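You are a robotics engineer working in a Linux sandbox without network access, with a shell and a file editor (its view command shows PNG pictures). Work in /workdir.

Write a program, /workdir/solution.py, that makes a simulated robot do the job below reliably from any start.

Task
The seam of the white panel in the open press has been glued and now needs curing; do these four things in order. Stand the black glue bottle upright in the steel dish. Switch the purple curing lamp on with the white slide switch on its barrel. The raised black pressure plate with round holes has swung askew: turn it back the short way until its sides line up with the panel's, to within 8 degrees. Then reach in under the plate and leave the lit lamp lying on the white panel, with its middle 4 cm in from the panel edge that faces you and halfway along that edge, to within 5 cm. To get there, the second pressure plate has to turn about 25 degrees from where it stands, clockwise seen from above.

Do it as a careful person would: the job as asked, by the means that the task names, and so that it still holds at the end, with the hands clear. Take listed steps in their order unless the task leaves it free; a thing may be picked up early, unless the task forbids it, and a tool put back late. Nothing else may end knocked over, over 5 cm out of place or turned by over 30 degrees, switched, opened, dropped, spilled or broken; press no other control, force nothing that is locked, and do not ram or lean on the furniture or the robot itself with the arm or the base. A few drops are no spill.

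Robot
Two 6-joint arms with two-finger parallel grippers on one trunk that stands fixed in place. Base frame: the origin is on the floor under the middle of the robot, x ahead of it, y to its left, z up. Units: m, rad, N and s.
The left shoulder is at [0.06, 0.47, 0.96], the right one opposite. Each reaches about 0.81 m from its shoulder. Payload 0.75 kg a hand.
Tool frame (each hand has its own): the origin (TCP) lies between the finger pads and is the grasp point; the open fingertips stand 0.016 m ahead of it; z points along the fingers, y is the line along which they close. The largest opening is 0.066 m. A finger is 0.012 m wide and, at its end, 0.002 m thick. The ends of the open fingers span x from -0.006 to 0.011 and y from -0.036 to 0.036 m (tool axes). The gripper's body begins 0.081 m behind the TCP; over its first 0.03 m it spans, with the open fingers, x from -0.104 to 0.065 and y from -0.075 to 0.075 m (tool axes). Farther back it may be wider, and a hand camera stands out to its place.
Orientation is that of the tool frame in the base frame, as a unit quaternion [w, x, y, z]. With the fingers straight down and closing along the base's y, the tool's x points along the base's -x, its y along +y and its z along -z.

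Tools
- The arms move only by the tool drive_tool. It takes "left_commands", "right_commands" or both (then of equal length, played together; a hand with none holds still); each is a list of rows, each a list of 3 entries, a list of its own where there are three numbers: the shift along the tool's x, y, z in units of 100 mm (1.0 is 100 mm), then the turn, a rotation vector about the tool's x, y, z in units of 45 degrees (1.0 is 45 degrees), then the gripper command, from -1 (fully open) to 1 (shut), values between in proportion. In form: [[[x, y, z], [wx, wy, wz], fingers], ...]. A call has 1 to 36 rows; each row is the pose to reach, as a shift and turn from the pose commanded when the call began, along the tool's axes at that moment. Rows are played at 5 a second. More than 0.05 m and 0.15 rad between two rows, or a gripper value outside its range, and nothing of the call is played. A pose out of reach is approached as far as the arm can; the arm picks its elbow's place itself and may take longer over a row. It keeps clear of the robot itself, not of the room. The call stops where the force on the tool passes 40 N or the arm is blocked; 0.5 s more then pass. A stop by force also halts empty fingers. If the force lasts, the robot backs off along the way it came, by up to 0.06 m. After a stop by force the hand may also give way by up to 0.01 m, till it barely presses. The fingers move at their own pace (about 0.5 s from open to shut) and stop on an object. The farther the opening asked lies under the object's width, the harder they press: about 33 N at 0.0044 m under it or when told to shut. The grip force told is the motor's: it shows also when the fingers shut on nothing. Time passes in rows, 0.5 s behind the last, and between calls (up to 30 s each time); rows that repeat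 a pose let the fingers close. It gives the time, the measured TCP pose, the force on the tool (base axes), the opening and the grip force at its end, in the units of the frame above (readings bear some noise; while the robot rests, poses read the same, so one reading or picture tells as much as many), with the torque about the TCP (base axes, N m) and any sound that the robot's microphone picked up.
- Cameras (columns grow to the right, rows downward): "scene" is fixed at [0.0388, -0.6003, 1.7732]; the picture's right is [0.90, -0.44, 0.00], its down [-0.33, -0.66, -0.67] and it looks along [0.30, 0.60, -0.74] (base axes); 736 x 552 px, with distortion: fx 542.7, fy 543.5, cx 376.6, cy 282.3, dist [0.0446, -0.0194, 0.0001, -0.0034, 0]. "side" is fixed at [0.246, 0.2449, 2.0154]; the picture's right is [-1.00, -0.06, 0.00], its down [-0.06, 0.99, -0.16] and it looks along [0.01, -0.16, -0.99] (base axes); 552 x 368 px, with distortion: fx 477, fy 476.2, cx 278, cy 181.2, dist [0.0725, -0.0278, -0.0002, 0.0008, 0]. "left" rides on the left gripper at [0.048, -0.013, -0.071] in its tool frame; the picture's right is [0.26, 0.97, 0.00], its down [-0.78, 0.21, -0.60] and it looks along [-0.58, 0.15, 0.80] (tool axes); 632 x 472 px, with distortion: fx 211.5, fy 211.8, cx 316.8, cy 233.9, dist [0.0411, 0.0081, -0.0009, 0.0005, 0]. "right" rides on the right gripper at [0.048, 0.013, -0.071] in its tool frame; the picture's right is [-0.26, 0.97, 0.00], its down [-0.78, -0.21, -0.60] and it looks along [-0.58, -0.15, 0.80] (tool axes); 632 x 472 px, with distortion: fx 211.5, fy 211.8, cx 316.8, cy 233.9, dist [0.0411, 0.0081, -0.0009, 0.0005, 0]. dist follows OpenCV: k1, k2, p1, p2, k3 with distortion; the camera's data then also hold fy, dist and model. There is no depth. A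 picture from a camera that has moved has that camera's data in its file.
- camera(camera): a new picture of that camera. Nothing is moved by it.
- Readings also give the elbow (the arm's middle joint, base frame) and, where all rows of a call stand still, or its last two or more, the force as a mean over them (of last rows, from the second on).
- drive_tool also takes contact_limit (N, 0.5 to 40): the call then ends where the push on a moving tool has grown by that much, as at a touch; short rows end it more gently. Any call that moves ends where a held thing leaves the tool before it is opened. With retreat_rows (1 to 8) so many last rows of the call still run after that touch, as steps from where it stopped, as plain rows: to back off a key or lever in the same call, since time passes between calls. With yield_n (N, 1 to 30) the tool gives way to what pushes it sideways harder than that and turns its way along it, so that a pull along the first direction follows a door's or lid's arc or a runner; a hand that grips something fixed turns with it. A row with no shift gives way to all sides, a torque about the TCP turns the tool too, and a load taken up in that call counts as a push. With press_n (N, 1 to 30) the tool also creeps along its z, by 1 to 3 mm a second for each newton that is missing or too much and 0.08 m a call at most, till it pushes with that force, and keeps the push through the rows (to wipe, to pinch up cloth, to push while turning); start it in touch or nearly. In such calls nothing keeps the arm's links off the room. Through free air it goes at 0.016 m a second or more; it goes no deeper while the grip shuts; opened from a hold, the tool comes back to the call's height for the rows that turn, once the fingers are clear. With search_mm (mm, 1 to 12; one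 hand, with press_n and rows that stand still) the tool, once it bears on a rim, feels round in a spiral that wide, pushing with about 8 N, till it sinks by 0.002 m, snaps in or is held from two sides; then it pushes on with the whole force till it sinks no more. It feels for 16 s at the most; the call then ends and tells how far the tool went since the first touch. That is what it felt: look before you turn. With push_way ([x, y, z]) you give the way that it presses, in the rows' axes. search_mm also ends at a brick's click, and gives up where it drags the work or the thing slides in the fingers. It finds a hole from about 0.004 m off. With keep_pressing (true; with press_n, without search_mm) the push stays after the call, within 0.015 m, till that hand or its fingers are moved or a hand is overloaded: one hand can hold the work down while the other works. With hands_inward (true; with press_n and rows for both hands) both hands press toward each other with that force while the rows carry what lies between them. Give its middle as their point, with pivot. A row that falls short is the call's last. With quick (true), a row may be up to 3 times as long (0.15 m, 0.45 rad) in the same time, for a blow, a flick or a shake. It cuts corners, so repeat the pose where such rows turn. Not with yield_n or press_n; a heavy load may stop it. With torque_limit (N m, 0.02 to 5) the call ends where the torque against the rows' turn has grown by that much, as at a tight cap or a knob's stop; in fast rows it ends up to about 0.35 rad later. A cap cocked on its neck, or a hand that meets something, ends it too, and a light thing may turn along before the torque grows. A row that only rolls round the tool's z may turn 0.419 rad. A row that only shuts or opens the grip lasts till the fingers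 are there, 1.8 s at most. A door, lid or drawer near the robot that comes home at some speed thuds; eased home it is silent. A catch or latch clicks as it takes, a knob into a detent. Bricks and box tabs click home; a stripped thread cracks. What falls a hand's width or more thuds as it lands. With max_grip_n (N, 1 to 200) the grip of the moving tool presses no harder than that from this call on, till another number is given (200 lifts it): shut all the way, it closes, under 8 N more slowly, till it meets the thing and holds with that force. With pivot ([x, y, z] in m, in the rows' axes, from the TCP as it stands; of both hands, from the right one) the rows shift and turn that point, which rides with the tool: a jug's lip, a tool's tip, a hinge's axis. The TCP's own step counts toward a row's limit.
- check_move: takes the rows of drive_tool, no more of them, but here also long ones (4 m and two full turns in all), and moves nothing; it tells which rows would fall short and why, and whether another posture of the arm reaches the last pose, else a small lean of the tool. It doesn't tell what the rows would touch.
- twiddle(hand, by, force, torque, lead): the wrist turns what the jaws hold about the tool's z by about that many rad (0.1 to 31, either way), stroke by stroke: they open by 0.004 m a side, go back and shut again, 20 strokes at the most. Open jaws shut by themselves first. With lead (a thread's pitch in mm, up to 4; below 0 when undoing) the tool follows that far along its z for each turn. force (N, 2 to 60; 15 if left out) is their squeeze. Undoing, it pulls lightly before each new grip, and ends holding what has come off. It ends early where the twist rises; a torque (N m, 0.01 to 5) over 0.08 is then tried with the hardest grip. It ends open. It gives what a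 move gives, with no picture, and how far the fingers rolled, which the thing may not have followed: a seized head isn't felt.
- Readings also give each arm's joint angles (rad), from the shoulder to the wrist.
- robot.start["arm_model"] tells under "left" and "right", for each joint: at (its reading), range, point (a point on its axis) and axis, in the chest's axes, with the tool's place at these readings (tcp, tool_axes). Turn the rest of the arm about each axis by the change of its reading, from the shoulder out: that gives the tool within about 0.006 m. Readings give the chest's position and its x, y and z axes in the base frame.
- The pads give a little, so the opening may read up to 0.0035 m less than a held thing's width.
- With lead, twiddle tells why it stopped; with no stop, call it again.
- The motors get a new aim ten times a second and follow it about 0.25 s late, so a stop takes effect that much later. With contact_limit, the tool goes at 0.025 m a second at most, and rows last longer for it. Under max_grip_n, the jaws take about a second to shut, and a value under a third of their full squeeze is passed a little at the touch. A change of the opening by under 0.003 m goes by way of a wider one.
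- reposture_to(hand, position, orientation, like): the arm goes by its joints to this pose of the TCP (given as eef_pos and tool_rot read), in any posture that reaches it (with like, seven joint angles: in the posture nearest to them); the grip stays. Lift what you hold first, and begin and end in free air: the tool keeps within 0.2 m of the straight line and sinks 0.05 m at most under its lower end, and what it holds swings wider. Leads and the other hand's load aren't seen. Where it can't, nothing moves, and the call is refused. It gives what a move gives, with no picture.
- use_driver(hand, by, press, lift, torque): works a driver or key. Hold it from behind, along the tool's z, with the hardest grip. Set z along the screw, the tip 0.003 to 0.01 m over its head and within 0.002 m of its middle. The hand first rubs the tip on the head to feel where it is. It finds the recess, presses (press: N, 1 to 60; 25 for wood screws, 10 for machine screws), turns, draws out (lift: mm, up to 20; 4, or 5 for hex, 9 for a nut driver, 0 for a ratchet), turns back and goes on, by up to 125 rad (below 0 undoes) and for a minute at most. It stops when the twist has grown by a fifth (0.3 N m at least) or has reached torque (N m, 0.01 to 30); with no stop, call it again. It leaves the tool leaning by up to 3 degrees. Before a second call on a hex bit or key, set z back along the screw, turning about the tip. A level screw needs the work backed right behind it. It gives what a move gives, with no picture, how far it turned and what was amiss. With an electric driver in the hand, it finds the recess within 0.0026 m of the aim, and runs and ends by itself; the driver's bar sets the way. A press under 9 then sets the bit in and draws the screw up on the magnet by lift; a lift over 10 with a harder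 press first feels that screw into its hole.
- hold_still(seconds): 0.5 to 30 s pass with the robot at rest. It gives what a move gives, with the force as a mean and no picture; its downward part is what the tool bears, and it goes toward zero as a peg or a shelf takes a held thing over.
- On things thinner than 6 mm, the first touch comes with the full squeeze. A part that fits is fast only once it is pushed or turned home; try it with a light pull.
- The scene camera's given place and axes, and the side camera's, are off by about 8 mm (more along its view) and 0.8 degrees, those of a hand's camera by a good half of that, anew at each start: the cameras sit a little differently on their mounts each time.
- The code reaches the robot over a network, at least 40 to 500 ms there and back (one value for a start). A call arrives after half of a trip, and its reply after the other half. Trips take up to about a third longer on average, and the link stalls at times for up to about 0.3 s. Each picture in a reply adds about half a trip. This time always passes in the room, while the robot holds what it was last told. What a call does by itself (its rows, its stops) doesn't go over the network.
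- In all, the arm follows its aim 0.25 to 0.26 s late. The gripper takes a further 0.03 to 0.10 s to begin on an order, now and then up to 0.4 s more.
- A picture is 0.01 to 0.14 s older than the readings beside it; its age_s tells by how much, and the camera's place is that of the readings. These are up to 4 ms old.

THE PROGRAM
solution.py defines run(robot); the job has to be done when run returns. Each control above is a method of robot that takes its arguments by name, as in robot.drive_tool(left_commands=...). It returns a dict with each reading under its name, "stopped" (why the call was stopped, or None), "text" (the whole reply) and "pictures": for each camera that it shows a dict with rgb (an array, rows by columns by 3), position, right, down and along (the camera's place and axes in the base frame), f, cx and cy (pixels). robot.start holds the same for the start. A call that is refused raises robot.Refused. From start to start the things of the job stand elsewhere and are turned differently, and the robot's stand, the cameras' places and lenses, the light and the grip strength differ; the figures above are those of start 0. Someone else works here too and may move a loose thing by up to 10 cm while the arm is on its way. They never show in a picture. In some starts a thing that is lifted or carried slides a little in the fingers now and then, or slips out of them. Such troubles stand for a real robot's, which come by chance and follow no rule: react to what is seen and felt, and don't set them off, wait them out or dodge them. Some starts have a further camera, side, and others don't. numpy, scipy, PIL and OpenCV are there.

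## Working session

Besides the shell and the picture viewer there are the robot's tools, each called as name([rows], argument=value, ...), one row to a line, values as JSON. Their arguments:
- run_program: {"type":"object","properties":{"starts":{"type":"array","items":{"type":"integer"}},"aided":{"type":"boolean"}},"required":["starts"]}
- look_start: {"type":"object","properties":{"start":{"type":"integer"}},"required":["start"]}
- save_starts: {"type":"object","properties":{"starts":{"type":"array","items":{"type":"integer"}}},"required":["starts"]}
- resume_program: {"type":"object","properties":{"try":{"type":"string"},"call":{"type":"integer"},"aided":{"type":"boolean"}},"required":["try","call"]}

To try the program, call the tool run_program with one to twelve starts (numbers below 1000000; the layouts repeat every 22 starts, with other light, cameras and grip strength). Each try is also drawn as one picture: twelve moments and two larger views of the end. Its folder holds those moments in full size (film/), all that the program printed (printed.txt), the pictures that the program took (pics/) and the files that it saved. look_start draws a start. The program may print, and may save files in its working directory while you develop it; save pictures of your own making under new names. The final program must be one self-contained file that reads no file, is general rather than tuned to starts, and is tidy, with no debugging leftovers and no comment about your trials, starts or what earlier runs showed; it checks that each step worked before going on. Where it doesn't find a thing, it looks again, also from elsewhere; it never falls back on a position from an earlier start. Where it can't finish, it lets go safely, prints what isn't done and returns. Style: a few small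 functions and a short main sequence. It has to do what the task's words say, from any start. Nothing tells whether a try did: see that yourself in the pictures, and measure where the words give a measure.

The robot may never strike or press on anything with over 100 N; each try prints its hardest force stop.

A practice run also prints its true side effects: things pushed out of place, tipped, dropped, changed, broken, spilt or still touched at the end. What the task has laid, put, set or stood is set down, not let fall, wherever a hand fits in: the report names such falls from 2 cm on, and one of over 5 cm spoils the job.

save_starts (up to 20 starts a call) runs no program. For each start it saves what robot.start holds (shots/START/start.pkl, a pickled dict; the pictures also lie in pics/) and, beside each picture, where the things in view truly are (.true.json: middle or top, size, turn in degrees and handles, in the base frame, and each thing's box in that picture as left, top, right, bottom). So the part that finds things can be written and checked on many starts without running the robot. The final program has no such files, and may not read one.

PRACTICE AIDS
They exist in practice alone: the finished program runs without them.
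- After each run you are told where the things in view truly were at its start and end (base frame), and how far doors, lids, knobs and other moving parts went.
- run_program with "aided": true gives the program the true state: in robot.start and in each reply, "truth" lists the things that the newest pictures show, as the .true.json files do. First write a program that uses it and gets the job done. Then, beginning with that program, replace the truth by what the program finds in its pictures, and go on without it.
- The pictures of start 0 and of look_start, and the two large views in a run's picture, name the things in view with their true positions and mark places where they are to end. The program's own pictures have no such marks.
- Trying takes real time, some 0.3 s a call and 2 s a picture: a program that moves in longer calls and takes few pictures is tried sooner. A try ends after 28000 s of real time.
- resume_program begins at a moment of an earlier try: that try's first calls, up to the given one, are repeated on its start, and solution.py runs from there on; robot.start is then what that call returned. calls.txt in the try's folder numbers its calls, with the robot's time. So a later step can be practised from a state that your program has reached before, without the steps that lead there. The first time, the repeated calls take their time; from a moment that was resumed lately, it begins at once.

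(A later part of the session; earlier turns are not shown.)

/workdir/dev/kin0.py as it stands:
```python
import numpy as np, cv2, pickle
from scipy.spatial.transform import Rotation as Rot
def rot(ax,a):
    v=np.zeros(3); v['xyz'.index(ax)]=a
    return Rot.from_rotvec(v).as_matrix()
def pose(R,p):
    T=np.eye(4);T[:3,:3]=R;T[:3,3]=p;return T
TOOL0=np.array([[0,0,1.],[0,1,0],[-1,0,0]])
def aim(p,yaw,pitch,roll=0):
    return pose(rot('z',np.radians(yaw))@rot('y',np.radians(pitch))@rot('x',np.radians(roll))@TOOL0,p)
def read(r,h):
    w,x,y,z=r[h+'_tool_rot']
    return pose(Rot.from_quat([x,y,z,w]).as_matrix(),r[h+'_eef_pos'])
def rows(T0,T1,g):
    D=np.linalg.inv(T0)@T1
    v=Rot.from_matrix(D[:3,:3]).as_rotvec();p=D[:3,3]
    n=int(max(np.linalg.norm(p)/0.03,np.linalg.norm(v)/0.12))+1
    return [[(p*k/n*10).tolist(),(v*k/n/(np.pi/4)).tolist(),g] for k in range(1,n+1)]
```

```bash
cd /workdir; ls runs/003_start0 runs/003_start0/*/; head -c 900 runs/003_start0/printed.txt; echo; cat runs/003_start0/calls.txt | cut -c1-200| head; python3 - <<'E'
import pickle
L=pickle.load(open('runs/003_start0/log.pkl','rb'))
c=L[0][3]
print(c['taken'], c['pictures'].keys())
print(L[0][2].keys())
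E
```

```text
runs/003_start0:
calls.txt
film
film.png
log.pkl
pics
printed.txt
solution.py

runs/003_start0/film/:
00_0s.png
01_6s.png
02_6s.png
03_12s.png
04_12s.png
05_18s.png
06_18s.png
07_23s.png
08_23s.png
09_29s.png
10_29s.png
11_30s.png

runs/003_start0/pics/:
000_left.json
000_left.png
000_right.json
000_right.png
000_scene.json
000_scene.png
000_side.json
000_side.png
003_left.json
003_left.png
005_left.json
005_left.png
008_left.json
008_left.png
010_left.json
010_left.png
012_left.json
012_left.png
015_left.json
015_left.png
017_left.json
017_left.png
020_right.json
020_right.png
022_right.json
022_right.png
024_right.json
024_right.png
027_right.json
027_right.png
029_right.json
029_right.png
031_right.json
031_right.png
034_right.json
034_right.png
CHECK {'stopped': None, 'text': 'every row is in reach', 'every row is in reach': '', 'truth': [{'name': 'glue bottle', 'centre': [0.302, 0.158, 0.861], 'size': [0.046, 0.046, 0.123], 'yaw': -55.0, 'tilt': 0, 'foot_top_z': [0.8, 0.923]}, {'name': 'kitting dish', 'centre': [0.42, 0.308, 0.821], 'size': [0.15, 0.146, 0.042], 'yaw': 135.0, 'tilt': 0, 'foot_top_z': [0.8, 0.842]}, {'name': 'curing lamp switch', 'centre': [0.314, -0.14, 0.83], 'handles': [[0.314, -0.14, 0.831]], 'moves': 'slides', 'axis': [-1.0, 0.03, 0.0], 'now': 0.0, 'shut_open': [0.0, 0.008]}, {'name': 'second pressure plate', 'centre': [0.504, -0.007, 1.109], 'moves': 'turns', 'axis': [0.0, 0.0, 1.0], 'pivot': [0.504, -0.007, 1.11], 'now': 25.0, 'shut_open': [0.0, 360.0]}, {'name': 'curing lamp', 'centre': [0.322, -0.14, 0.813], 'size': [0.158, 0.026, 0.026], 'yaw': 178.0, 'tilt': 0, 'foot_top_z': [0.8, 0.826]}, {'name': '
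1 0.1 s check_move
2 2.2 s drive_tool
3 2.3 s camera
4 3.9 s drive_tool
5 4.0 s camera
6 5.8 s drive_tool
7 6.0 s camera
8 7.7 s drive_tool
9 7.8 s camera
10 9.2 s drive_tool
 dict_keys(['left'])
dict_keys(['stopped', 'text', 't', 'left_eef_pos', 'left_tool_rot', 'left_contact_force', 'left_moment', 'left_opening', 'left_grip_force', 'left_joint angles', 'left_elbow', 'right_eef_pos', 'right_tool_rot', 'right_contact_force', 'right_moment', 'right_opening', 'right_grip_force', 'right_joint angles', 'right_elbow', "left joints allow a turn about the tool's z of", 'chest position', 'chest axes', 'truth', 'pictures'])
```

```bash
cd /workdir; cat > dev/mont.py <<'E'
import sys,glob
from PIL import Image, ImageDraw
def mont(files,out,cols=3,w=632,gamma=0.75):
    ims=[Image.open(f).convert('RGB') if isinstance(f,str) else Image.fromarray(f) for f in files]
    h=int(w*ims[0].size[1]/ims[0].size[0])
    W=Image.new('RGB',(cols*w,((len(ims)+cols-1)//cols)*h))
    for i,im in enumerate(ims):
        im=im.point(lambda v:255*(v/255)**gamma).resize((w,h),Image.LANCZOS)
        ImageDraw.Draw(im).text((3,3),'/'.join(files[i].split('/')[-3::2]) if isinstance(files[i],str) else str(i),fill=(255,0,0))
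        W.paste(im,(i%cols*w,i//cols*h))
    W.save(out)
if __name__=='__main__':
    mont(sys.argv[3:],'/workdir/m0.png',int(sys.argv[1]),int(sys.argv[2]))
E
cd runs/003_start0/pics; python3 /workdir/dev/mont.py 3 632 005_left.png 008_left.png 010_left.png 012_left.png 015_left.png 017_left.png 024_right.png 029_right.png 031_right.png
```

```text
(no output)
```

View /workdir/m0.png

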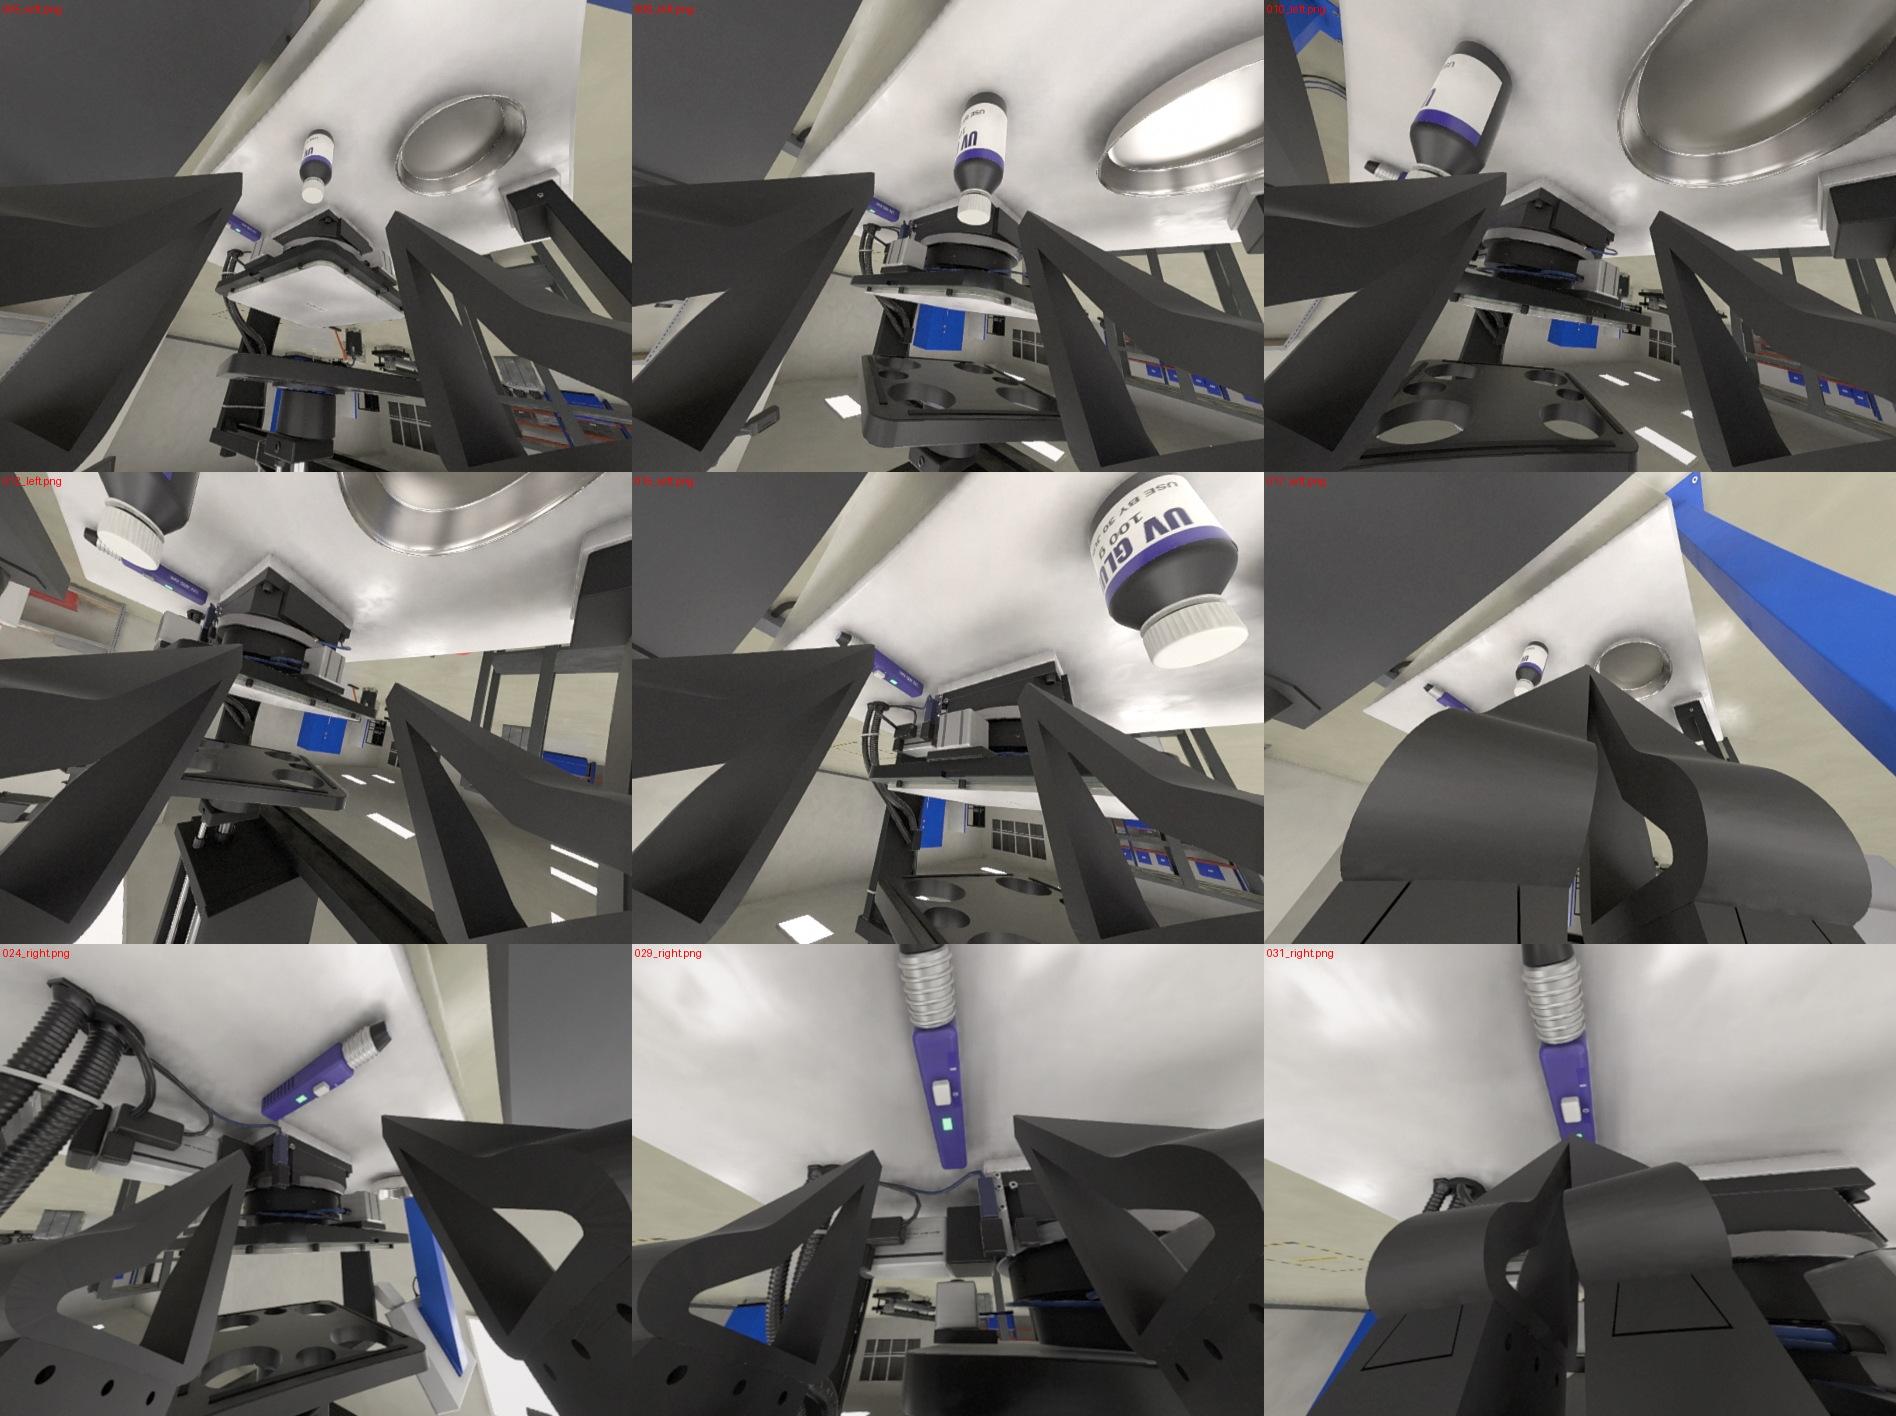

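```bash
cd /workdir/dev; cat > tcam.py <<'E'
from kin0 import *
import json
from scipy.optimize import least_squares
def camT(p): return pose(np.c_[p['right'],p['down'],p['along']],p['position'])
def proj(p,T,X,dist=True):
    c=(np.asarray(X)-T[:3,3])@T[:3,:3]
    x,y=c[...,0]/c[...,2],c[...,1]/c[...,2]
    if dist:
        k1,k2,p1,p2,k3=p['dist'];r2=x*x+y*y;g=1+k1*r2+k2*r2*r2
        x,y=x*g+2*p1*x*y+p2*(r2+2*x*x),y*g+p1*(r2+2*y*y)+2*p2*x*y
    return np.stack([x*p['f']+p['cx'],y*p['fy']+p['cy']],-1)
def dT(v): return pose(Rot.from_rotvec(v[3:]).as_matrix(),v[:3])
S=np.array([[a,b,c] for a in(-.5,.5) for b in(-.5,.5) for c in(-.5,.5)])
def obb(t): return (S*t['size'])@rot('z',np.radians(t['yaw'])).T+t['centre']
def box(p,T,t):
    u=proj(p,T,obb(t));return np.r_[u.min(0),u.max(0)]
if __name__=='__main__':
  for s in (0,1,2):
   d=pickle.load(open(f'../shots/{s}/start.pkl','rb'))
   for c in('scene','side','left'):
    p=d['pictures'][c]
    for t in json.load(open(f'../shots/{s}/pics/000_{c}.true.json'))['things']:
        if 'size' in t and 'box' in t: print(s,c,t['name'],t['box'],(box(p,camT(p),t)-t['box']).round(1))
  L=pickle.load(open('../runs/003_start0/log.pkl','rb'))
  print([ (t['name'],t.get('box')) for t in L[1][3]['truth']])
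E
python3 tcam.py
```

```text
0 scene glue bottle [323, 284, 346, 323] [ -6.6 -20.5   2.3  -1.9]
0 scene kitting dish [324, 226, 385, 273] [-9.9 -9.5  6.3  7.5]
0 scene curing lamp [367, 392, 444, 434] [-3.7 -7.  -2.2 -2. ]
0 scene finished cover panel [367, 236, 554, 355] [ -3.8 -22.8   1.7  -1.1]
0 scene lid [325, 273, 339, 288] [-2.9 -6.5  1.6 -3.5]
0 side glue bottle [247, 207, 267, 228] [-4.7 -4.1  3.7  5. ]
0 side kitting dish [172, 245, 235, 310] [-11.5 -10.3  13.5  13.8]
0 side curing lamp [244, 98, 288, 111] [-16.6  -1.3   1.2   4.2]
0 side finished cover panel [106, 72, 235, 198] [-7.6 -1.6  1.5  2.4]
0 side lid [249, 208, 262, 221] [-1.4  0.1  2.6  4.3]
0 left glue bottle [28, 17, 139, 81] [-93.9 -55.   -4.5 -12.9]
0 left kitting dish [173, 123, 261, 208] [-27.3 -31.9  13.6   2.9]
0 left finished cover panel [-27, 138, 64, 303] [-2056.   -610.3     5.3   -12.7]
0 left lid [-6, 17, 56, 64] [-40.1 -33.8 -13.4 -17.7]
1 scene glue bottle [370, 339, 393, 383] [ -8.9 -13.8  -6.    2.8]
1 scene kitting dish [290, 259, 355, 308] [-14.2  -4.5   1.   13.8]
1 scene curing lamp [375, 408, 456, 437] [-8.8 -1.8 -7.   5.1]
1 scene finished cover panel [368, 263, 558, 377] [-11.6 -17.4  -2.8   4. ]
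1 side glue bottle [310, 192, 314, 205] [-2.6 -5.7 18.3  4.9]
1 side kitting dish [268, 59, 327, 115] [-4.3 -2.4 -1.4  7. ]
1 side curing lamp [301, 237, 336, 268] [-2.2  0.  22.  10.8]
1 side finished cover panel [320, 155, 428, 284] [ -4.5 -23.4  45.1   1.3]
1 left glue bottle [-51, -36, 45, 40] [-119.8   29.9   20.3   56.4]
1 left kitting dish [189, 90, 281, 187] [  2.  -10.3  18.3  15.8]
2 scene glue bottle [331, 375, 359, 433] [-20.5 -18.5 -11.    2.2]
2 scene kitting dish [243, 348, 324, 406] [-17.3  -4.5  -8.   13.9]
2 scene curing lamp [313, 460, 400, 505] [-16.2  -3.   -3.8   8.5]
2 scene finished cover panel [343, 304, 582, 431] [-20.  -18.3 -12.6   2. ]
2 scene lid [336, 368, 349, 378] [-18.4  -9.3  -9.1   1.2]
2 side glue bottle [201, 170, 219, 184] [ -4.9 -14.7   3.9   0.7]
2 side kitting dish [141, 176, 190, 226] [-2.9 -4.7  5.3 -0.4]
2 side curing lamp [241, 164, 280, 204] [-0.2 -4.8  2.6 -2.5]
2 side finished cover panel [192, 76, 297, 167] [-16.8 -30.8   3.5  -1.1]
2 left glue bottle [53, 88, 144, 135] [-53.2   0.5   0.    8.9]
2 left kitting dish [163, 70, 261, 176] [-19.  -32.8  15.7  12.7]
2 left curing lamp [-53, -44, 50, 20] [-135.9   -1.7  -13.1  -10.4]
2 left finished cover panel [-29, 114, 21, 187] [-1743.4  -481.2    57.3   105.6]
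2 left lid [33, 102, 78, 132] [-19.3  -0.2  -2.6   3.2]
[('glue bottle', None), ('kitting dish', None), ('curing lamp switch', None), ('second pressure plate', None), ('curing lamp', None), ('finished cover panel', None), ('lid', None), ('second left lifting shoe', None), ('second back lifting shoe', None), ('second full-turn button', None), ('second turntable', None), ('second press ram', None), ('second front lifting shoe', None)]
```

```bash
cd /workdir/dev; cat > data.py <<'E'
from tcam import *
def start(s): return pickle.load(open(f'/workdir/shots/{s}/start.pkl','rb'))
def named(things):
    o={}
    for t in things:
        for k,n in dict(bottle='glue bottle',dish='dish',lamp='curing lamp',plate='pressure plate',panel='cover panel',switch='lamp switch',lid='lid').items():
            if t['name'].endswith(n): o[k]=t
    return o
def truth(s): return named(json.load(open(f'/workdir/shots/{s}/pics/000_scene.true.json'))['things'])
def press(s): return np.r_[truth(s)['panel']['centre'][:2],0]
def ortho(p,T,X):
    u=proj(p,T,X).astype(np.float32)
    im=cv2.remap(p['rgb'],u[...,0],u[...,1],cv2.INTER_LINEAR).astype(np.float32)
    h,w=p['rgb'].shape[:2]
    im[(u[...,0]<0)|(u[...,1]<0)|(u[...,0]>w-1)|(u[...,1]>h-1)]=np.nan
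    return im
def grid(im,xs,ys,step,lab=True):
    im=np.ascontiguousarray(im)
    for v in np.arange(-2,2,step):
        i=np.argmin(abs(xs-v))
        if 0<i<len(xs)-1:
            im[i,::3]=(255,0,0); cv2.putText(im,'%.2f'%v,(2,i-2),0,0.4,(255,255,0))
        j=np.argmin(abs(ys-v))
        if 0<j<len(ys)-1:
            im[::3,j]=(255,0,0); cv2.putText(im,'%.2f'%v,(j+2,12),0,0.4,(255,255,0))
    return im
E
cat > o1.py <<'E'
from data import *
out=[]
for z,xs,ys in((0.8,np.arange(.45,-.55,-.002),np.arange(.7,-.7,-.002)),(0.98,np.arange(.25,-.25,-.001),np.arange(.25,-.25,-.001)),(1.12,np.arange(.25,-.25,-.001),np.arange(.25,-.25,-.001))):
    X=np.stack(np.broadcast_arrays(xs[:,None],ys[None],z),-1)
    A=[]
    for s in range(40):
        d=start(s)
        for c in('side','scene'):
            p=d['pictures'][c];A.append(ortho(p,camT(p),X+press(s)).astype(np.float16))
    im=np.nan_to_num(np.nanpercentile(np.array(A).astype(np.float32).mean(-1),60,axis=0))
    out.append(grid(np.dstack([255*(im/255)**.7]*3).astype(np.uint8),xs,ys,.1 if z<.9 else .05))
cv2.imwrite('../m0.png',np.hstack([o[:500] for o in out])[...,::-1])
E
time python3 o1.py 2>/dev/null
```

```text
real	0m31.170s
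user	0m29.947s
sys	0m1.562s
```

View /workdir/m0.png

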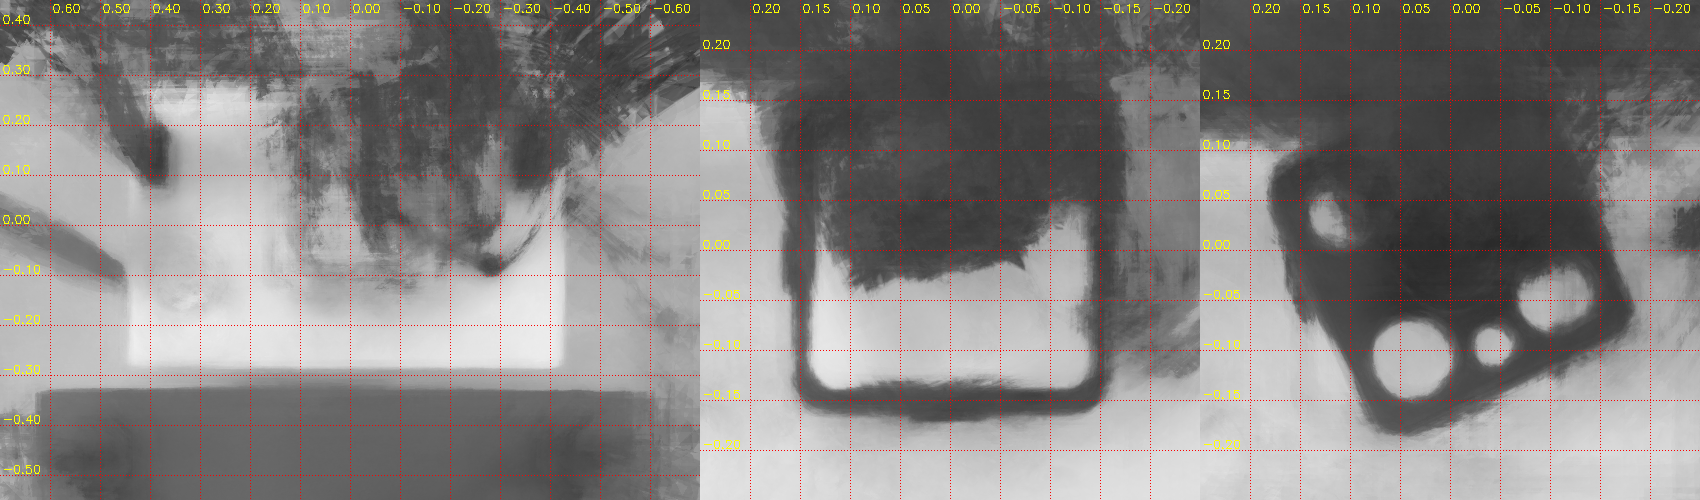

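```bash
cd /workdir/dev; cat > efit.py <<'E'
from data import *
def rsq(hx,hy,r,z,step=0.01):
    """ccw rounded rectangle: points, tangents"""
    P=[];Tn=[]
    for k in range(4):
        a,b=(hx,hy) if k%2==0 else (hy,hx)
        R=rot('z',k*np.pi/2)
        t=np.linspace(-1,1,int(round(step**-1*0.24)))*0.96
        p=np.c_[t*0+a,t*(b-r),t*0+z];d=np.tile([0,1.,0],(len(t),1))
        an=np.radians([15,45,75])
        p=np.r_[p,np.c_[a-r+r*np.cos(an),b-r+r*np.sin(an),an*0+z]];d=np.r_[d,np.c_[-np.sin(an),np.cos(an),an*0]]
        P.append(p@R.T);Tn.append(d@R.T)
    return np.vstack(P),np.vstack(Tn)
def circ(c,r,n=16):
    a=np.arange(n)*2*np.pi/n
    return np.c_[np.cos(a)*r,np.sin(a)*r,a*0]+c,np.c_[-np.sin(a),np.cos(a),a*0]
def seg(a,b,n=20):
    a=np.array(a,float);b=np.array(b,float)
    return a+np.linspace(.03,.97,n)[:,None]*(b-a),np.tile((b-a)/np.linalg.norm(b-a),(n,1))
def gray(p):
    if 'g' not in p: p['g']=cv2.GaussianBlur(p['rgb'].astype(np.float32).mean(2),(0,0),0.7)
    return p['g']
def search(p,T,P,D,pol,reach):
    u=proj(p,T,P);t=proj(p,T,P+D*1e-3)-u;t/=np.linalg.norm(t,axis=1)[:,None]+1e-9
    n=np.c_[-t[:,1],t[:,0]]   # outward for ccw loops seen from above
    s=np.arange(-reach-1,reach+1.01,.5)
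    g=gray(p);pr=0
    for o in(-1.5,0,1.5):
        q=(u[:,None]+o*t[:,None]+s[None,:,None]*n[:,None]).astype(np.float32)
        pr=pr+cv2.remap(g,q[...,0],q[...,1],cv2.INTER_LINEAR,borderMode=cv2.BORDER_REPLICATE)/3
    d=(pr[:,:-4]-pr[:,4:]);d=np.where(pol[:,None]==0,abs(d),d*pol[:,None]);s=s[2:-2]
    k=np.argmax(np.minimum(d,1e9)*np.exp(-.5*(s/reach)**2),1);k=np.clip(k,1,len(s)-2);i=np.arange(len(k))
    a,b,c=d[i,k-1],d[i,k],d[i,k+1]
    off=s[k]+.5*np.clip(.5*(a-c)/np.minimum(a-2*b+c,-1e-6),-1,1)
    h,w=g.shape
    ok=(b>8)&(b>=a)&(b>=c)&(u[:,0]>3)&(u[:,0]<w-4)&(u[:,1]>3)&(u[:,1]<h-4)&(((P-T[:3,3])@T[:3,2])>.03)
    return n,(u*n).sum(1)+off,ok*np.clip(b/30,0,1)
def jac(f,x,e=1e-5):
    f0=f(x);return f0,np.stack([(f(x+e*np.eye(len(x))[i])-f0)/e for i in range(len(x))],1)
def fitcam(p,T0,P,D,pol,sig,reaches=(14,14,10,10,6,6,4,4,3,3),x=None):
    x=np.zeros(6) if x is None else x
    for r in reaches:
        n,tg,w=search(p,T0@dT(x),P,D,pol,r)
        for it in range(2):
            e,J=jac(lambda x:(proj(p,T0@dT(x),P)*n).sum(1)-tg,x)
            W=w/(1+(e/(r/4))**2)**2/(r/2)**2
            x=x-np.linalg.solve(J.T@(W[:,None]*J)+np.diag(1/sig**2),J.T@(W*e)+x/sig**2)
    return x,(w*(abs(e)<1)).sum()
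def draw(p,T,P,scale=1,im=None,col=(255,0,0)):
    if im is None: im=cv2.resize((255*(p['rgb']/255)**.7).astype(np.uint8),None,fx=scale,fy=scale,interpolation=cv2.INTER_CUBIC)
    ok=((P-T[:3,3])@T[:3,2])>.03
    for u in (proj(p,T,P[ok])+.5)*scale-.5:
        if abs(u).max()<5000: cv2.circle(im,(int(round(u[0])),int(round(u[1]))),1,col,-1)
    return im
M0=dict(ph=.138,pr=.025,bh=.158,br=.03,bz=.975,bz0=.955,qh=.145,qr=.025,qz=1.12,qz0=1.10,hr=.04,hc=.08,sr=.02,sc=.105,tx0=-.288,tx1=.28,ty0=-.43,ty1=.44,sx0=-.25,sx1=.17,sy=.62,sz=.833,lr=.014)
def slab(hx,r,z1,z0,cam):
    P,D=rsq(hx,hx,r,z1)
    out=np.cross(D,[0,0,1.]);face=((cam-P)*out).sum(1)>0
    return P,D,face
def model(M,C,cam,tr,ang=25,face=None):
    L=[]
    P,D=rsq(M['ph'],M['ph'],M['pr'],.986);L.append((P+C,D,1))
    P,D,f=slab(M['bh'],M['br'],M['bz'],M['bz0'],cam-C)
    f=slab(M0['bh'],M0['br'],0,0,cam-C)[2]
    P[f,2]=M['bz0'];L.append((P+C,D,-1))
    R=rot('z',np.radians(ang))
    P,D,f=slab(M['qh'],M['qr'],M['qz'],M['qz0'],R.T@(cam-C))
    f=slab(M0['qh'],M0['qr'],0,0,R.T@(cam-C))[2]
    up=cam[2]>1.11
    P[f==up,2]=M['qz0'];L.append((P@R.T+C,D@R.T,-1 if up else 1))
    for c,r in [((a*M['hc'],b*M['hc']),M['hr']) for a in(-1,1) for b in(-1,1)]+[((a*M['sc'],0),M['sr']) for a in(-1,1)]:
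        P,D=circ(np.r_[c,M['qz']],r)
        f=np.cross(D,[0,0,1.])@(R.T@(cam-C)-[round(c[0],1),round(c[1],1),0])<0
        P[f==up,2]=M['qz0'];L.append((P@R.T+C,D@R.T,1 if up else -1))
    a,b,c,d=[M[k] for k in('tx0','tx1','ty0','ty1')]
    K=[(a,c,.8),(b,c,.8),(b,d,.8),(a,d,.8)]
    for i in range(4):
        P,D=seg(K[i],K[(i+1)%4],30);L.append((P+C,D,1))
    a,b,c,z=[M[k] for k in('sx0','sx1','sy','sz')]
    K=[(a,-c,z),(b,-c,z),(b,c,z),(a,c,z)]
    for i in range(4):
        P,D=seg(K[i],K[(i+1)%4],30);L.append((P,D,-1))
    return np.vstack([l[0] for l in L]),np.vstack([l[1] for l in L]),np.concatenate([np.full(len(l[0]),l[2]) for l in L])
E
cat > ba.py <<'E'
from efit import *
from mont import mont
M=dict(M0);keys=[k for k in M if k not in('ph','lr')]
shots=[(s,c,start(s)['pictures'][c],press(s)) for s in range(40) for c in('scene','side')]
sig=np.array([.008,.008,.012,.01,.01,.01])
X=[np.zeros(6) for _ in shots]
for it,rs in enumerate([(14,14,10,10),(14,10,10),(10,8,6),(8,6,4),(6,4,3),(4,3),(3,3),(3,2),(2,2)]):
    H=np.eye(len(keys))/.02**2;g=np.zeros(len(keys));sc=[]
    m=np.array([M[k] for k in keys])
    for i,(s,c,p,C) in enumerate(shots):
        T0=camT(p);cam=T0[:3,3]
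        P,D,pol=model(M,C,cam,None)
        X[i],q=fitcam(p,T0,P,D,pol,sig,rs,X[i]);sc.append(q)
        r=rs[-1];T=T0@dT(X[i])
        n,tg,w=search(p,T,P,D,pol,r)
        e,Jc=jac(lambda x:(proj(p,T0@dT(x),P)*n).sum(1)-tg,X[i])
        _,Jm=jac(lambda m:(proj(p,T,model({**M,**dict(zip(keys,m))},C,cam,None)[0])*n).sum(1),m)
        W=w/(1+(e/(r/4))**2)**2/(r/2)**2
        A=Jc.T@(W[:,None]*Jc)+np.diag(1/sig**2);B=Jm.T@(W[:,None]*Jc)
        H+=Jm.T@(W[:,None]*Jm)-B@np.linalg.solve(A,B.T);g+=Jm.T@(W*e)-B@np.linalg.solve(A,Jc.T@(W*e)+X[i]/sig**2)
    m=m-np.linalg.solve(H,g);M.update(zip(keys,m))
    print(np.mean(sc).round(),np.min(sc).round())
print({k:round(float(v),4) for k,v in M.items()});print(np.std(X,0).round(4),np.mean(X,0).round(4))
pickle.dump((M,{(s,c):camT(p)@dT(x) for (s,c,p,C),x in zip(shots,X)}),open('ba.pkl','wb'))
mont([draw(p,camT(p)@dT(X[i]),model(M,C,p['position'],None)[0]) for i in(0,12,18,32) for (s,c,p,C) in [shots[i]]],'../m0.png',2,736,1)
E
time python3 ba.py
```

```text
137.0 24.0
220.0 53.0
247.0 86.0
245.0 81.0
235.0 73.0
235.0 72.0
235.0 69.0
212.0 60.0
213.0 61.0
{'ph': 0.138, 'pr': 0.0249, 'bh': 0.1588, 'br': 0.0326, 'bz': 0.9767, 'bz0': 0.9615, 'qh': 0.1414, 'qr': 0.0237, 'qz': 1.1184, 'qz0': 1.0984, 'hr': 0.0433, 'hc': 0.078, 'sr': 0.0244, 'sc': 0.1009, 'tx0': -0.2828, 'tx1': 0.292, 'ty0': -0.4221, 'ty1': 0.4436, 'sx0': -0.2371, 'sx1': 0.1789, 'sy': 0.6011, 'sz': 0.8388, 'lr': 0.014}
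[0.0046 0.0043 0.008  0.0069 0.0073 0.0059] [-0.0001 -0.0006  0.0017 -0.0007 -0.0005  0.001 ]
real	0m40.260s
user	0m40.067s
sys	0m0.233s
```

View /workdir/m0.png

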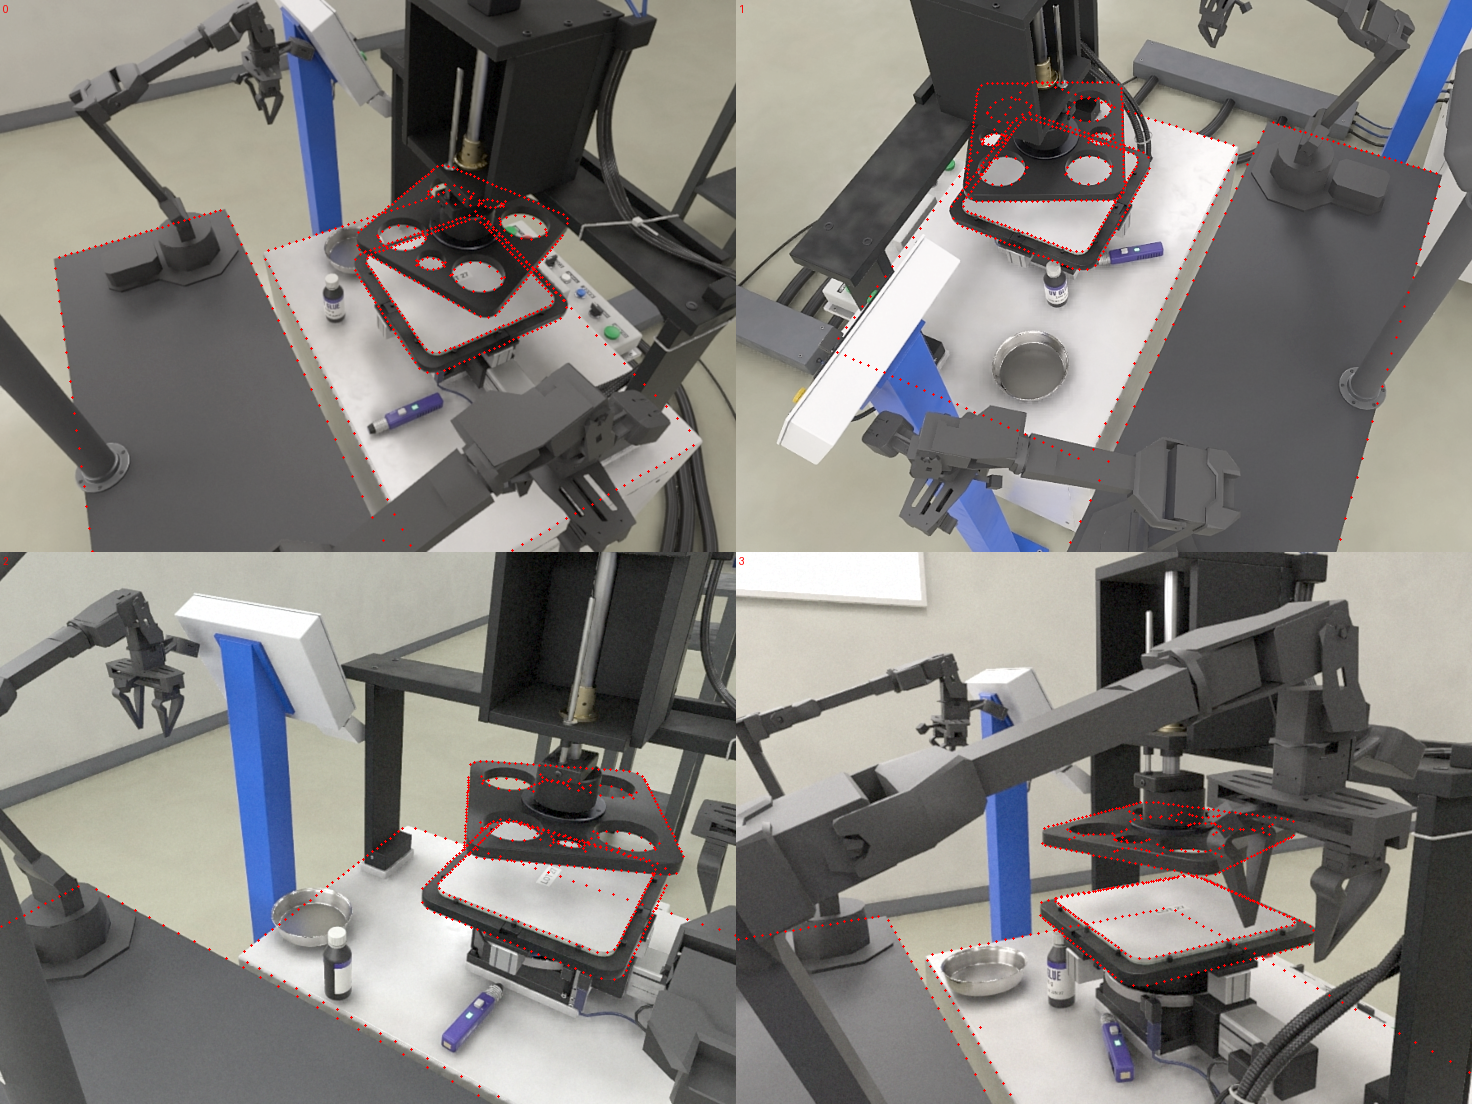

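```bash
cd /workdir/dev; cat > f1.py <<'E'
from efit import *
from mont import mont
ims=[]
for h in('left','right'):
  for s in (1,2,3,4):
    d=start(s);p=d['pictures'][h];Tt=read(d,h)
    P=np.array([[x,y,z] for x in(-.006,.006) for y in(-.033,.033) for z in(.016,0,-.02)])
    ims.append(draw(p,camT(p),P@Tt[:3,:3].T+Tt[:3,3]))
    print((np.linalg.inv(Tt)@camT(p))[:3].round(4).tolist())
mont(ims,'../m0.png',4,480,.8)
E
python3 f1.py
```

```text
[[0.2591, -0.7738, -0.578, 0.0481], [0.9659, 0.2087, 0.1535, -0.013], [0.0018, -0.5981, 0.8014, -0.071]]
[[0.2558, -0.7754, -0.5772, 0.0481], [0.9667, 0.2065, 0.1511, -0.0129], [0.002, -0.5967, 0.8025, -0.0706]]
[[0.2573, -0.7765, -0.5751, 0.048], [0.9663, 0.2059, 0.1544, -0.0126], [-0.0014, -0.5955, 0.8034, -0.0708]]
[[0.2543, -0.7761, -0.5769, 0.0483], [0.9672, 0.203, 0.153, -0.0127], [-0.0016, -0.597, 0.8023, -0.0709]]
[[-0.254, -0.7748, -0.5789, 0.0477], [0.9672, -0.2034, -0.1521, 0.0133], [0.0001, -0.5985, 0.8011, -0.0702]]
[[-0.2542, -0.7754, -0.5781, 0.0475], [0.9671, -0.2032, -0.1528, 0.0133], [0.0011, -0.598, 0.8015, -0.0702]]
[[-0.2544, -0.7768, -0.576, 0.0481], [0.9671, -0.2044, -0.1512, 0.012], [-0.0004, -0.5956, 0.8033, -0.0701]]
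[[-0.2571, -0.7756, -0.5767, 0.0475], [0.9664, -0.2063, -0.1533, 0.0121], [-0.0001, -0.5967, 0.8025, -0.0704]]
```

View /workdir/m0.png

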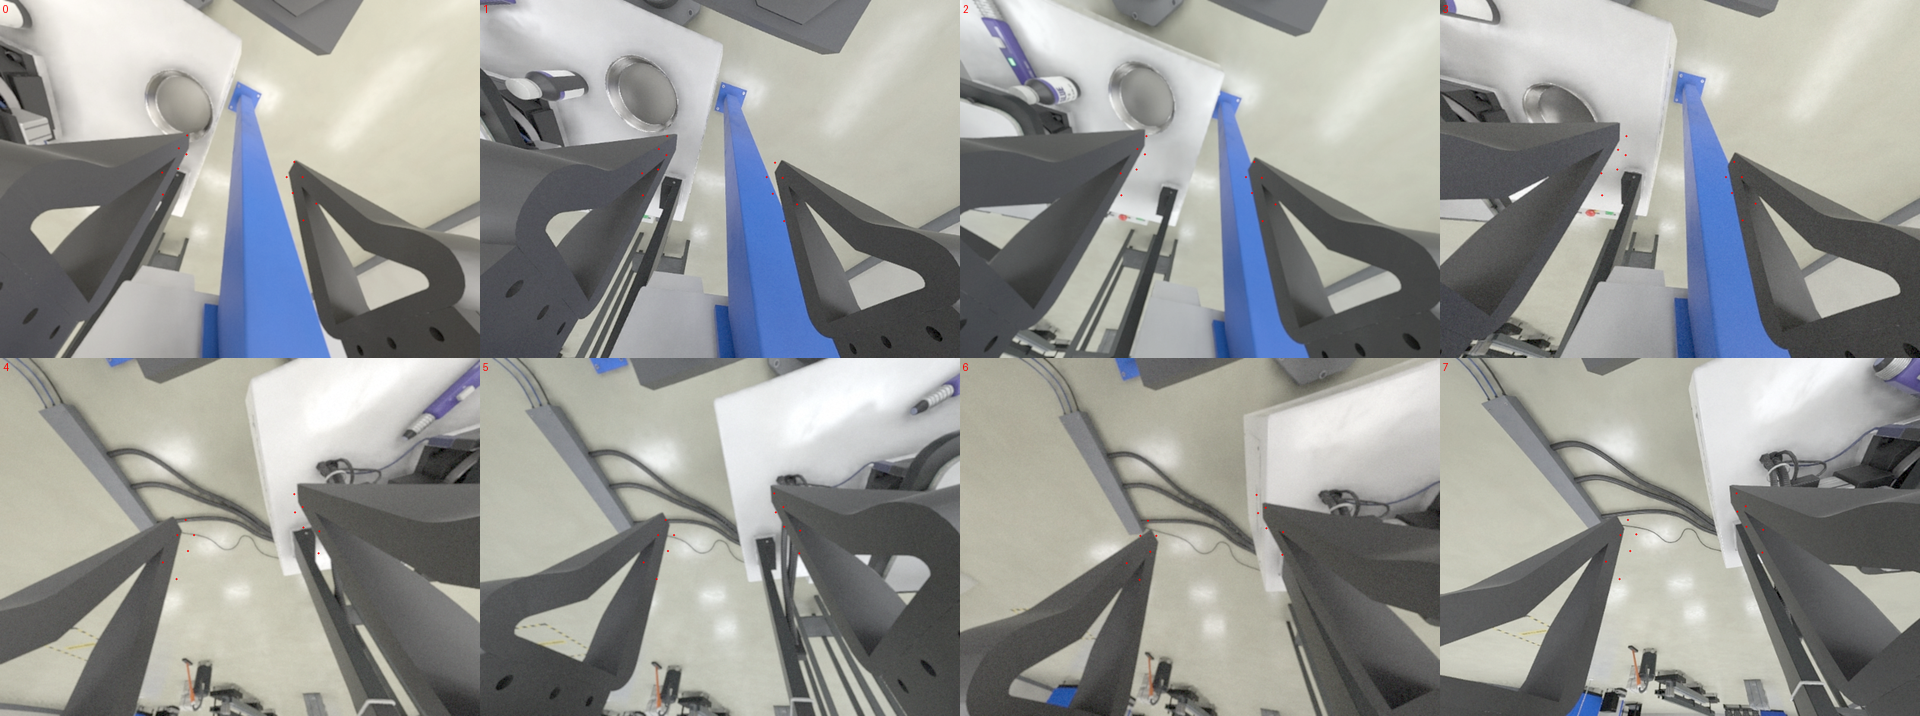

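```bash
cd /workdir/dev; cat > vis.py <<'E'
from efit import *
def grads(p,s):
    k=('gr',s)
    if k not in p:
        g=cv2.GaussianBlur(np.sqrt(p['rgb'].astype(np.float32).mean(2)),(0,0),s)
        G=np.dstack([cv2.Sobel(g,-1,1,0),cv2.Sobel(g,-1,0,1)])/8*s*2.5
        G/=np.sqrt((G**2).sum(2,keepdims=True)+1.5**2)
        p[k]=G
    return p[k]
def coarse(p,f,P,D,pol,sig,mask=None,n=6000,rng=np.random.default_rng(0),keep=4,blur=(5,3,3)):
    """f(x)->T"""
    x=np.zeros(len(sig));pop=rng.normal(size=(n,len(sig)))*sig
    u,J=jac(lambda x:proj(p,f(x),P).ravel(),x);u=u.reshape(-1,2)
    t=proj(p,f(x),P+D*1e-3)-u;t/=np.linalg.norm(t,axis=1)[:,None]+1e-9
    nn=np.c_[-t[:,1],t[:,0]].astype(np.float32)
    for i,b in enumerate(blur):
        G=grads(p,b)
        if mask is not None: G=G*mask[...,None]
        q=(u+(pop@J.T).reshape(len(pop),-1,2)).astype(np.float32)
        v=-(cv2.remap(G,q,None,cv2.INTER_NEAREST)*nn).sum(2)
        v=np.where(pol==0,abs(v)*.7,v*pol)
        sc=np.maximum(v,0).__pow__(2).sum(1)-.5*((pop/sig)**2).sum(1)
        o=np.argsort(-sc)
        best=pop[o[:60]]
        if i<len(blur)-1: pop=np.repeat(best,n//120,0)+rng.normal(size=(n//120*60,len(sig)))*sig*.25/(i+1)
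    return best[:keep],sc[o[:keep]]
F0=dict(w=.006,t=.002,ox=.011,oy=.016,ix=.011,x0=0.)
def fingers(F,o):
    L=[]
    for s in(-1,1):
        K=[(F['ox'],s*(o+F['oy']),-.014),(F['w']+F['x0'],s*(o+F['t']),.016),(F['w']+F['x0'],s*o,.016),(-F['w']+F['x0'],s*o,.016),(-F['ix'],s*o,-.024)]
        for i,n in((0,12),(2,5),(3,12)):
            P,D=seg(K[i],K[i+1],n);L.append((P,D*s))
    return np.vstack([l[0] for l in L]),np.vstack([l[1] for l in L])
def mount(h):
    s=1 if h=='left' else -1
    a=np.array([-.577,s*.1525,.8023]);r=np.array([s*.2555,.9668,0]);a/=np.linalg.norm(a);r-=a*(r@a);r/=np.linalg.norm(r)
    return pose(np.c_[r,np.cross(a,r),a],[.048,-s*.013,-.0707])
E
cat > f2.py <<'E'
from vis import *
from mont import mont
F=dict(F0);keys=['w','t','ox','oy','ix']
sig=np.array([.0045]*3+[.005]*3)
shots=[(s,h,start(s)['pictures'][h]) for s in range(40) for h in('left','right')]
X=[None]*80
for it,rs in enumerate([(14,10,10),(14,10,10),(10,8,6),(8,6,4),(6,4,3),(4,3),(3,3),(3,2),(2,2),(2,2)]):
    H=np.eye(len(keys))/.02**2;g=np.zeros(len(keys));sc=[]
    m=np.array([F[k] for k in keys])
    P,D=fingers(F,.033);pol=np.ones(len(P))*-1
    for i,(s,h,p) in enumerate(shots):
        T0=mount(h)
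        if it in(0,3): X[i]=coarse(p,lambda x:T0@dT(x),P,D,pol,sig,n=2400)[0][0]
        X[i],q=fitcam(p,T0,P,D,pol,sig,rs,X[i]);sc.append(q)
        r=rs[-1];T=T0@dT(X[i])
        n,tg,w=search(p,T,P,D,pol,r)
        e,Jc=jac(lambda x:(proj(p,T0@dT(x),P)*n).sum(1)-tg,X[i])
        _,Jm=jac(lambda m:(proj(p,T,fingers({**F,**dict(zip(keys,m))},.033)[0])*n).sum(1),m)
        W=w/(1+(e/(r/4))**2)**2/(r/2)**2
        A=Jc.T@(W[:,None]*Jc)+np.diag(1/sig**2);B=Jm.T@(W[:,None]*Jc)
        H+=Jm.T@(W[:,None]*Jm)-B@np.linalg.solve(A,B.T);g+=Jm.T@(W*e)-B@np.linalg.solve(A,Jc.T@(W*e)+X[i]/sig**2)
    m=m-np.linalg.solve(H,g);F.update(zip(keys,m))
    print(np.mean(sc).round(),np.min(sc).round())
print({k:round(float(v),4) for k,v in F.items()});print(np.std(X,0).round(4),np.mean(X,0).round(4))
sh=np.array([mount(h)[:3,:3]@x[:3] for x,(s,h,p) in zip(X,shots)]);print(sh[::2].mean(0).round(4),sh[1::2].mean(0).round(4),abs(sh).max(0).round(4),sh[:2].round(4))
pickle.dump((F,{(s,h):mount(h)@dT(x) for (s,h,p),x in zip(shots,X)}),open('fing.pkl','wb'))
mont([draw(shots[i][2],mount(shots[i][1])@dT(X[i]),fingers(F,.033)[0])[100:400,100:540] for i in [0,1]+list(np.argsort(sc)[:4])],'../m0.png',3,560,1)
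E
time python3 f2.py
```

```text
31.0 5.0
36.0 10.0
39.0 11.0
39.0 14.0
39.0 15.0
39.0 17.0
39.0 18.0
36.0 17.0
37.0 19.0
37.0 17.0
{'w': 0.0047, 't': 0.003, 'ox': 0.0112, 'oy': 0.0148, 'ix': 0.0131, 'x0': 0.0}
[0.0024 0.0028 0.004  0.0007 0.0007 0.002 ] [-0.      0.0027  0.0016 -0.0003  0.0001  0.0001]
[-0.0028  0.0004 -0.0002] [-0.0034 -0.0006 -0.0005] [0.011  0.0063 0.0086] [[-0.0053  0.0006  0.0046]
 [-0.0035  0.0018 -0.0032]]
real	0m11.581s
user	0m16.024s
sys	0m0.883s
```

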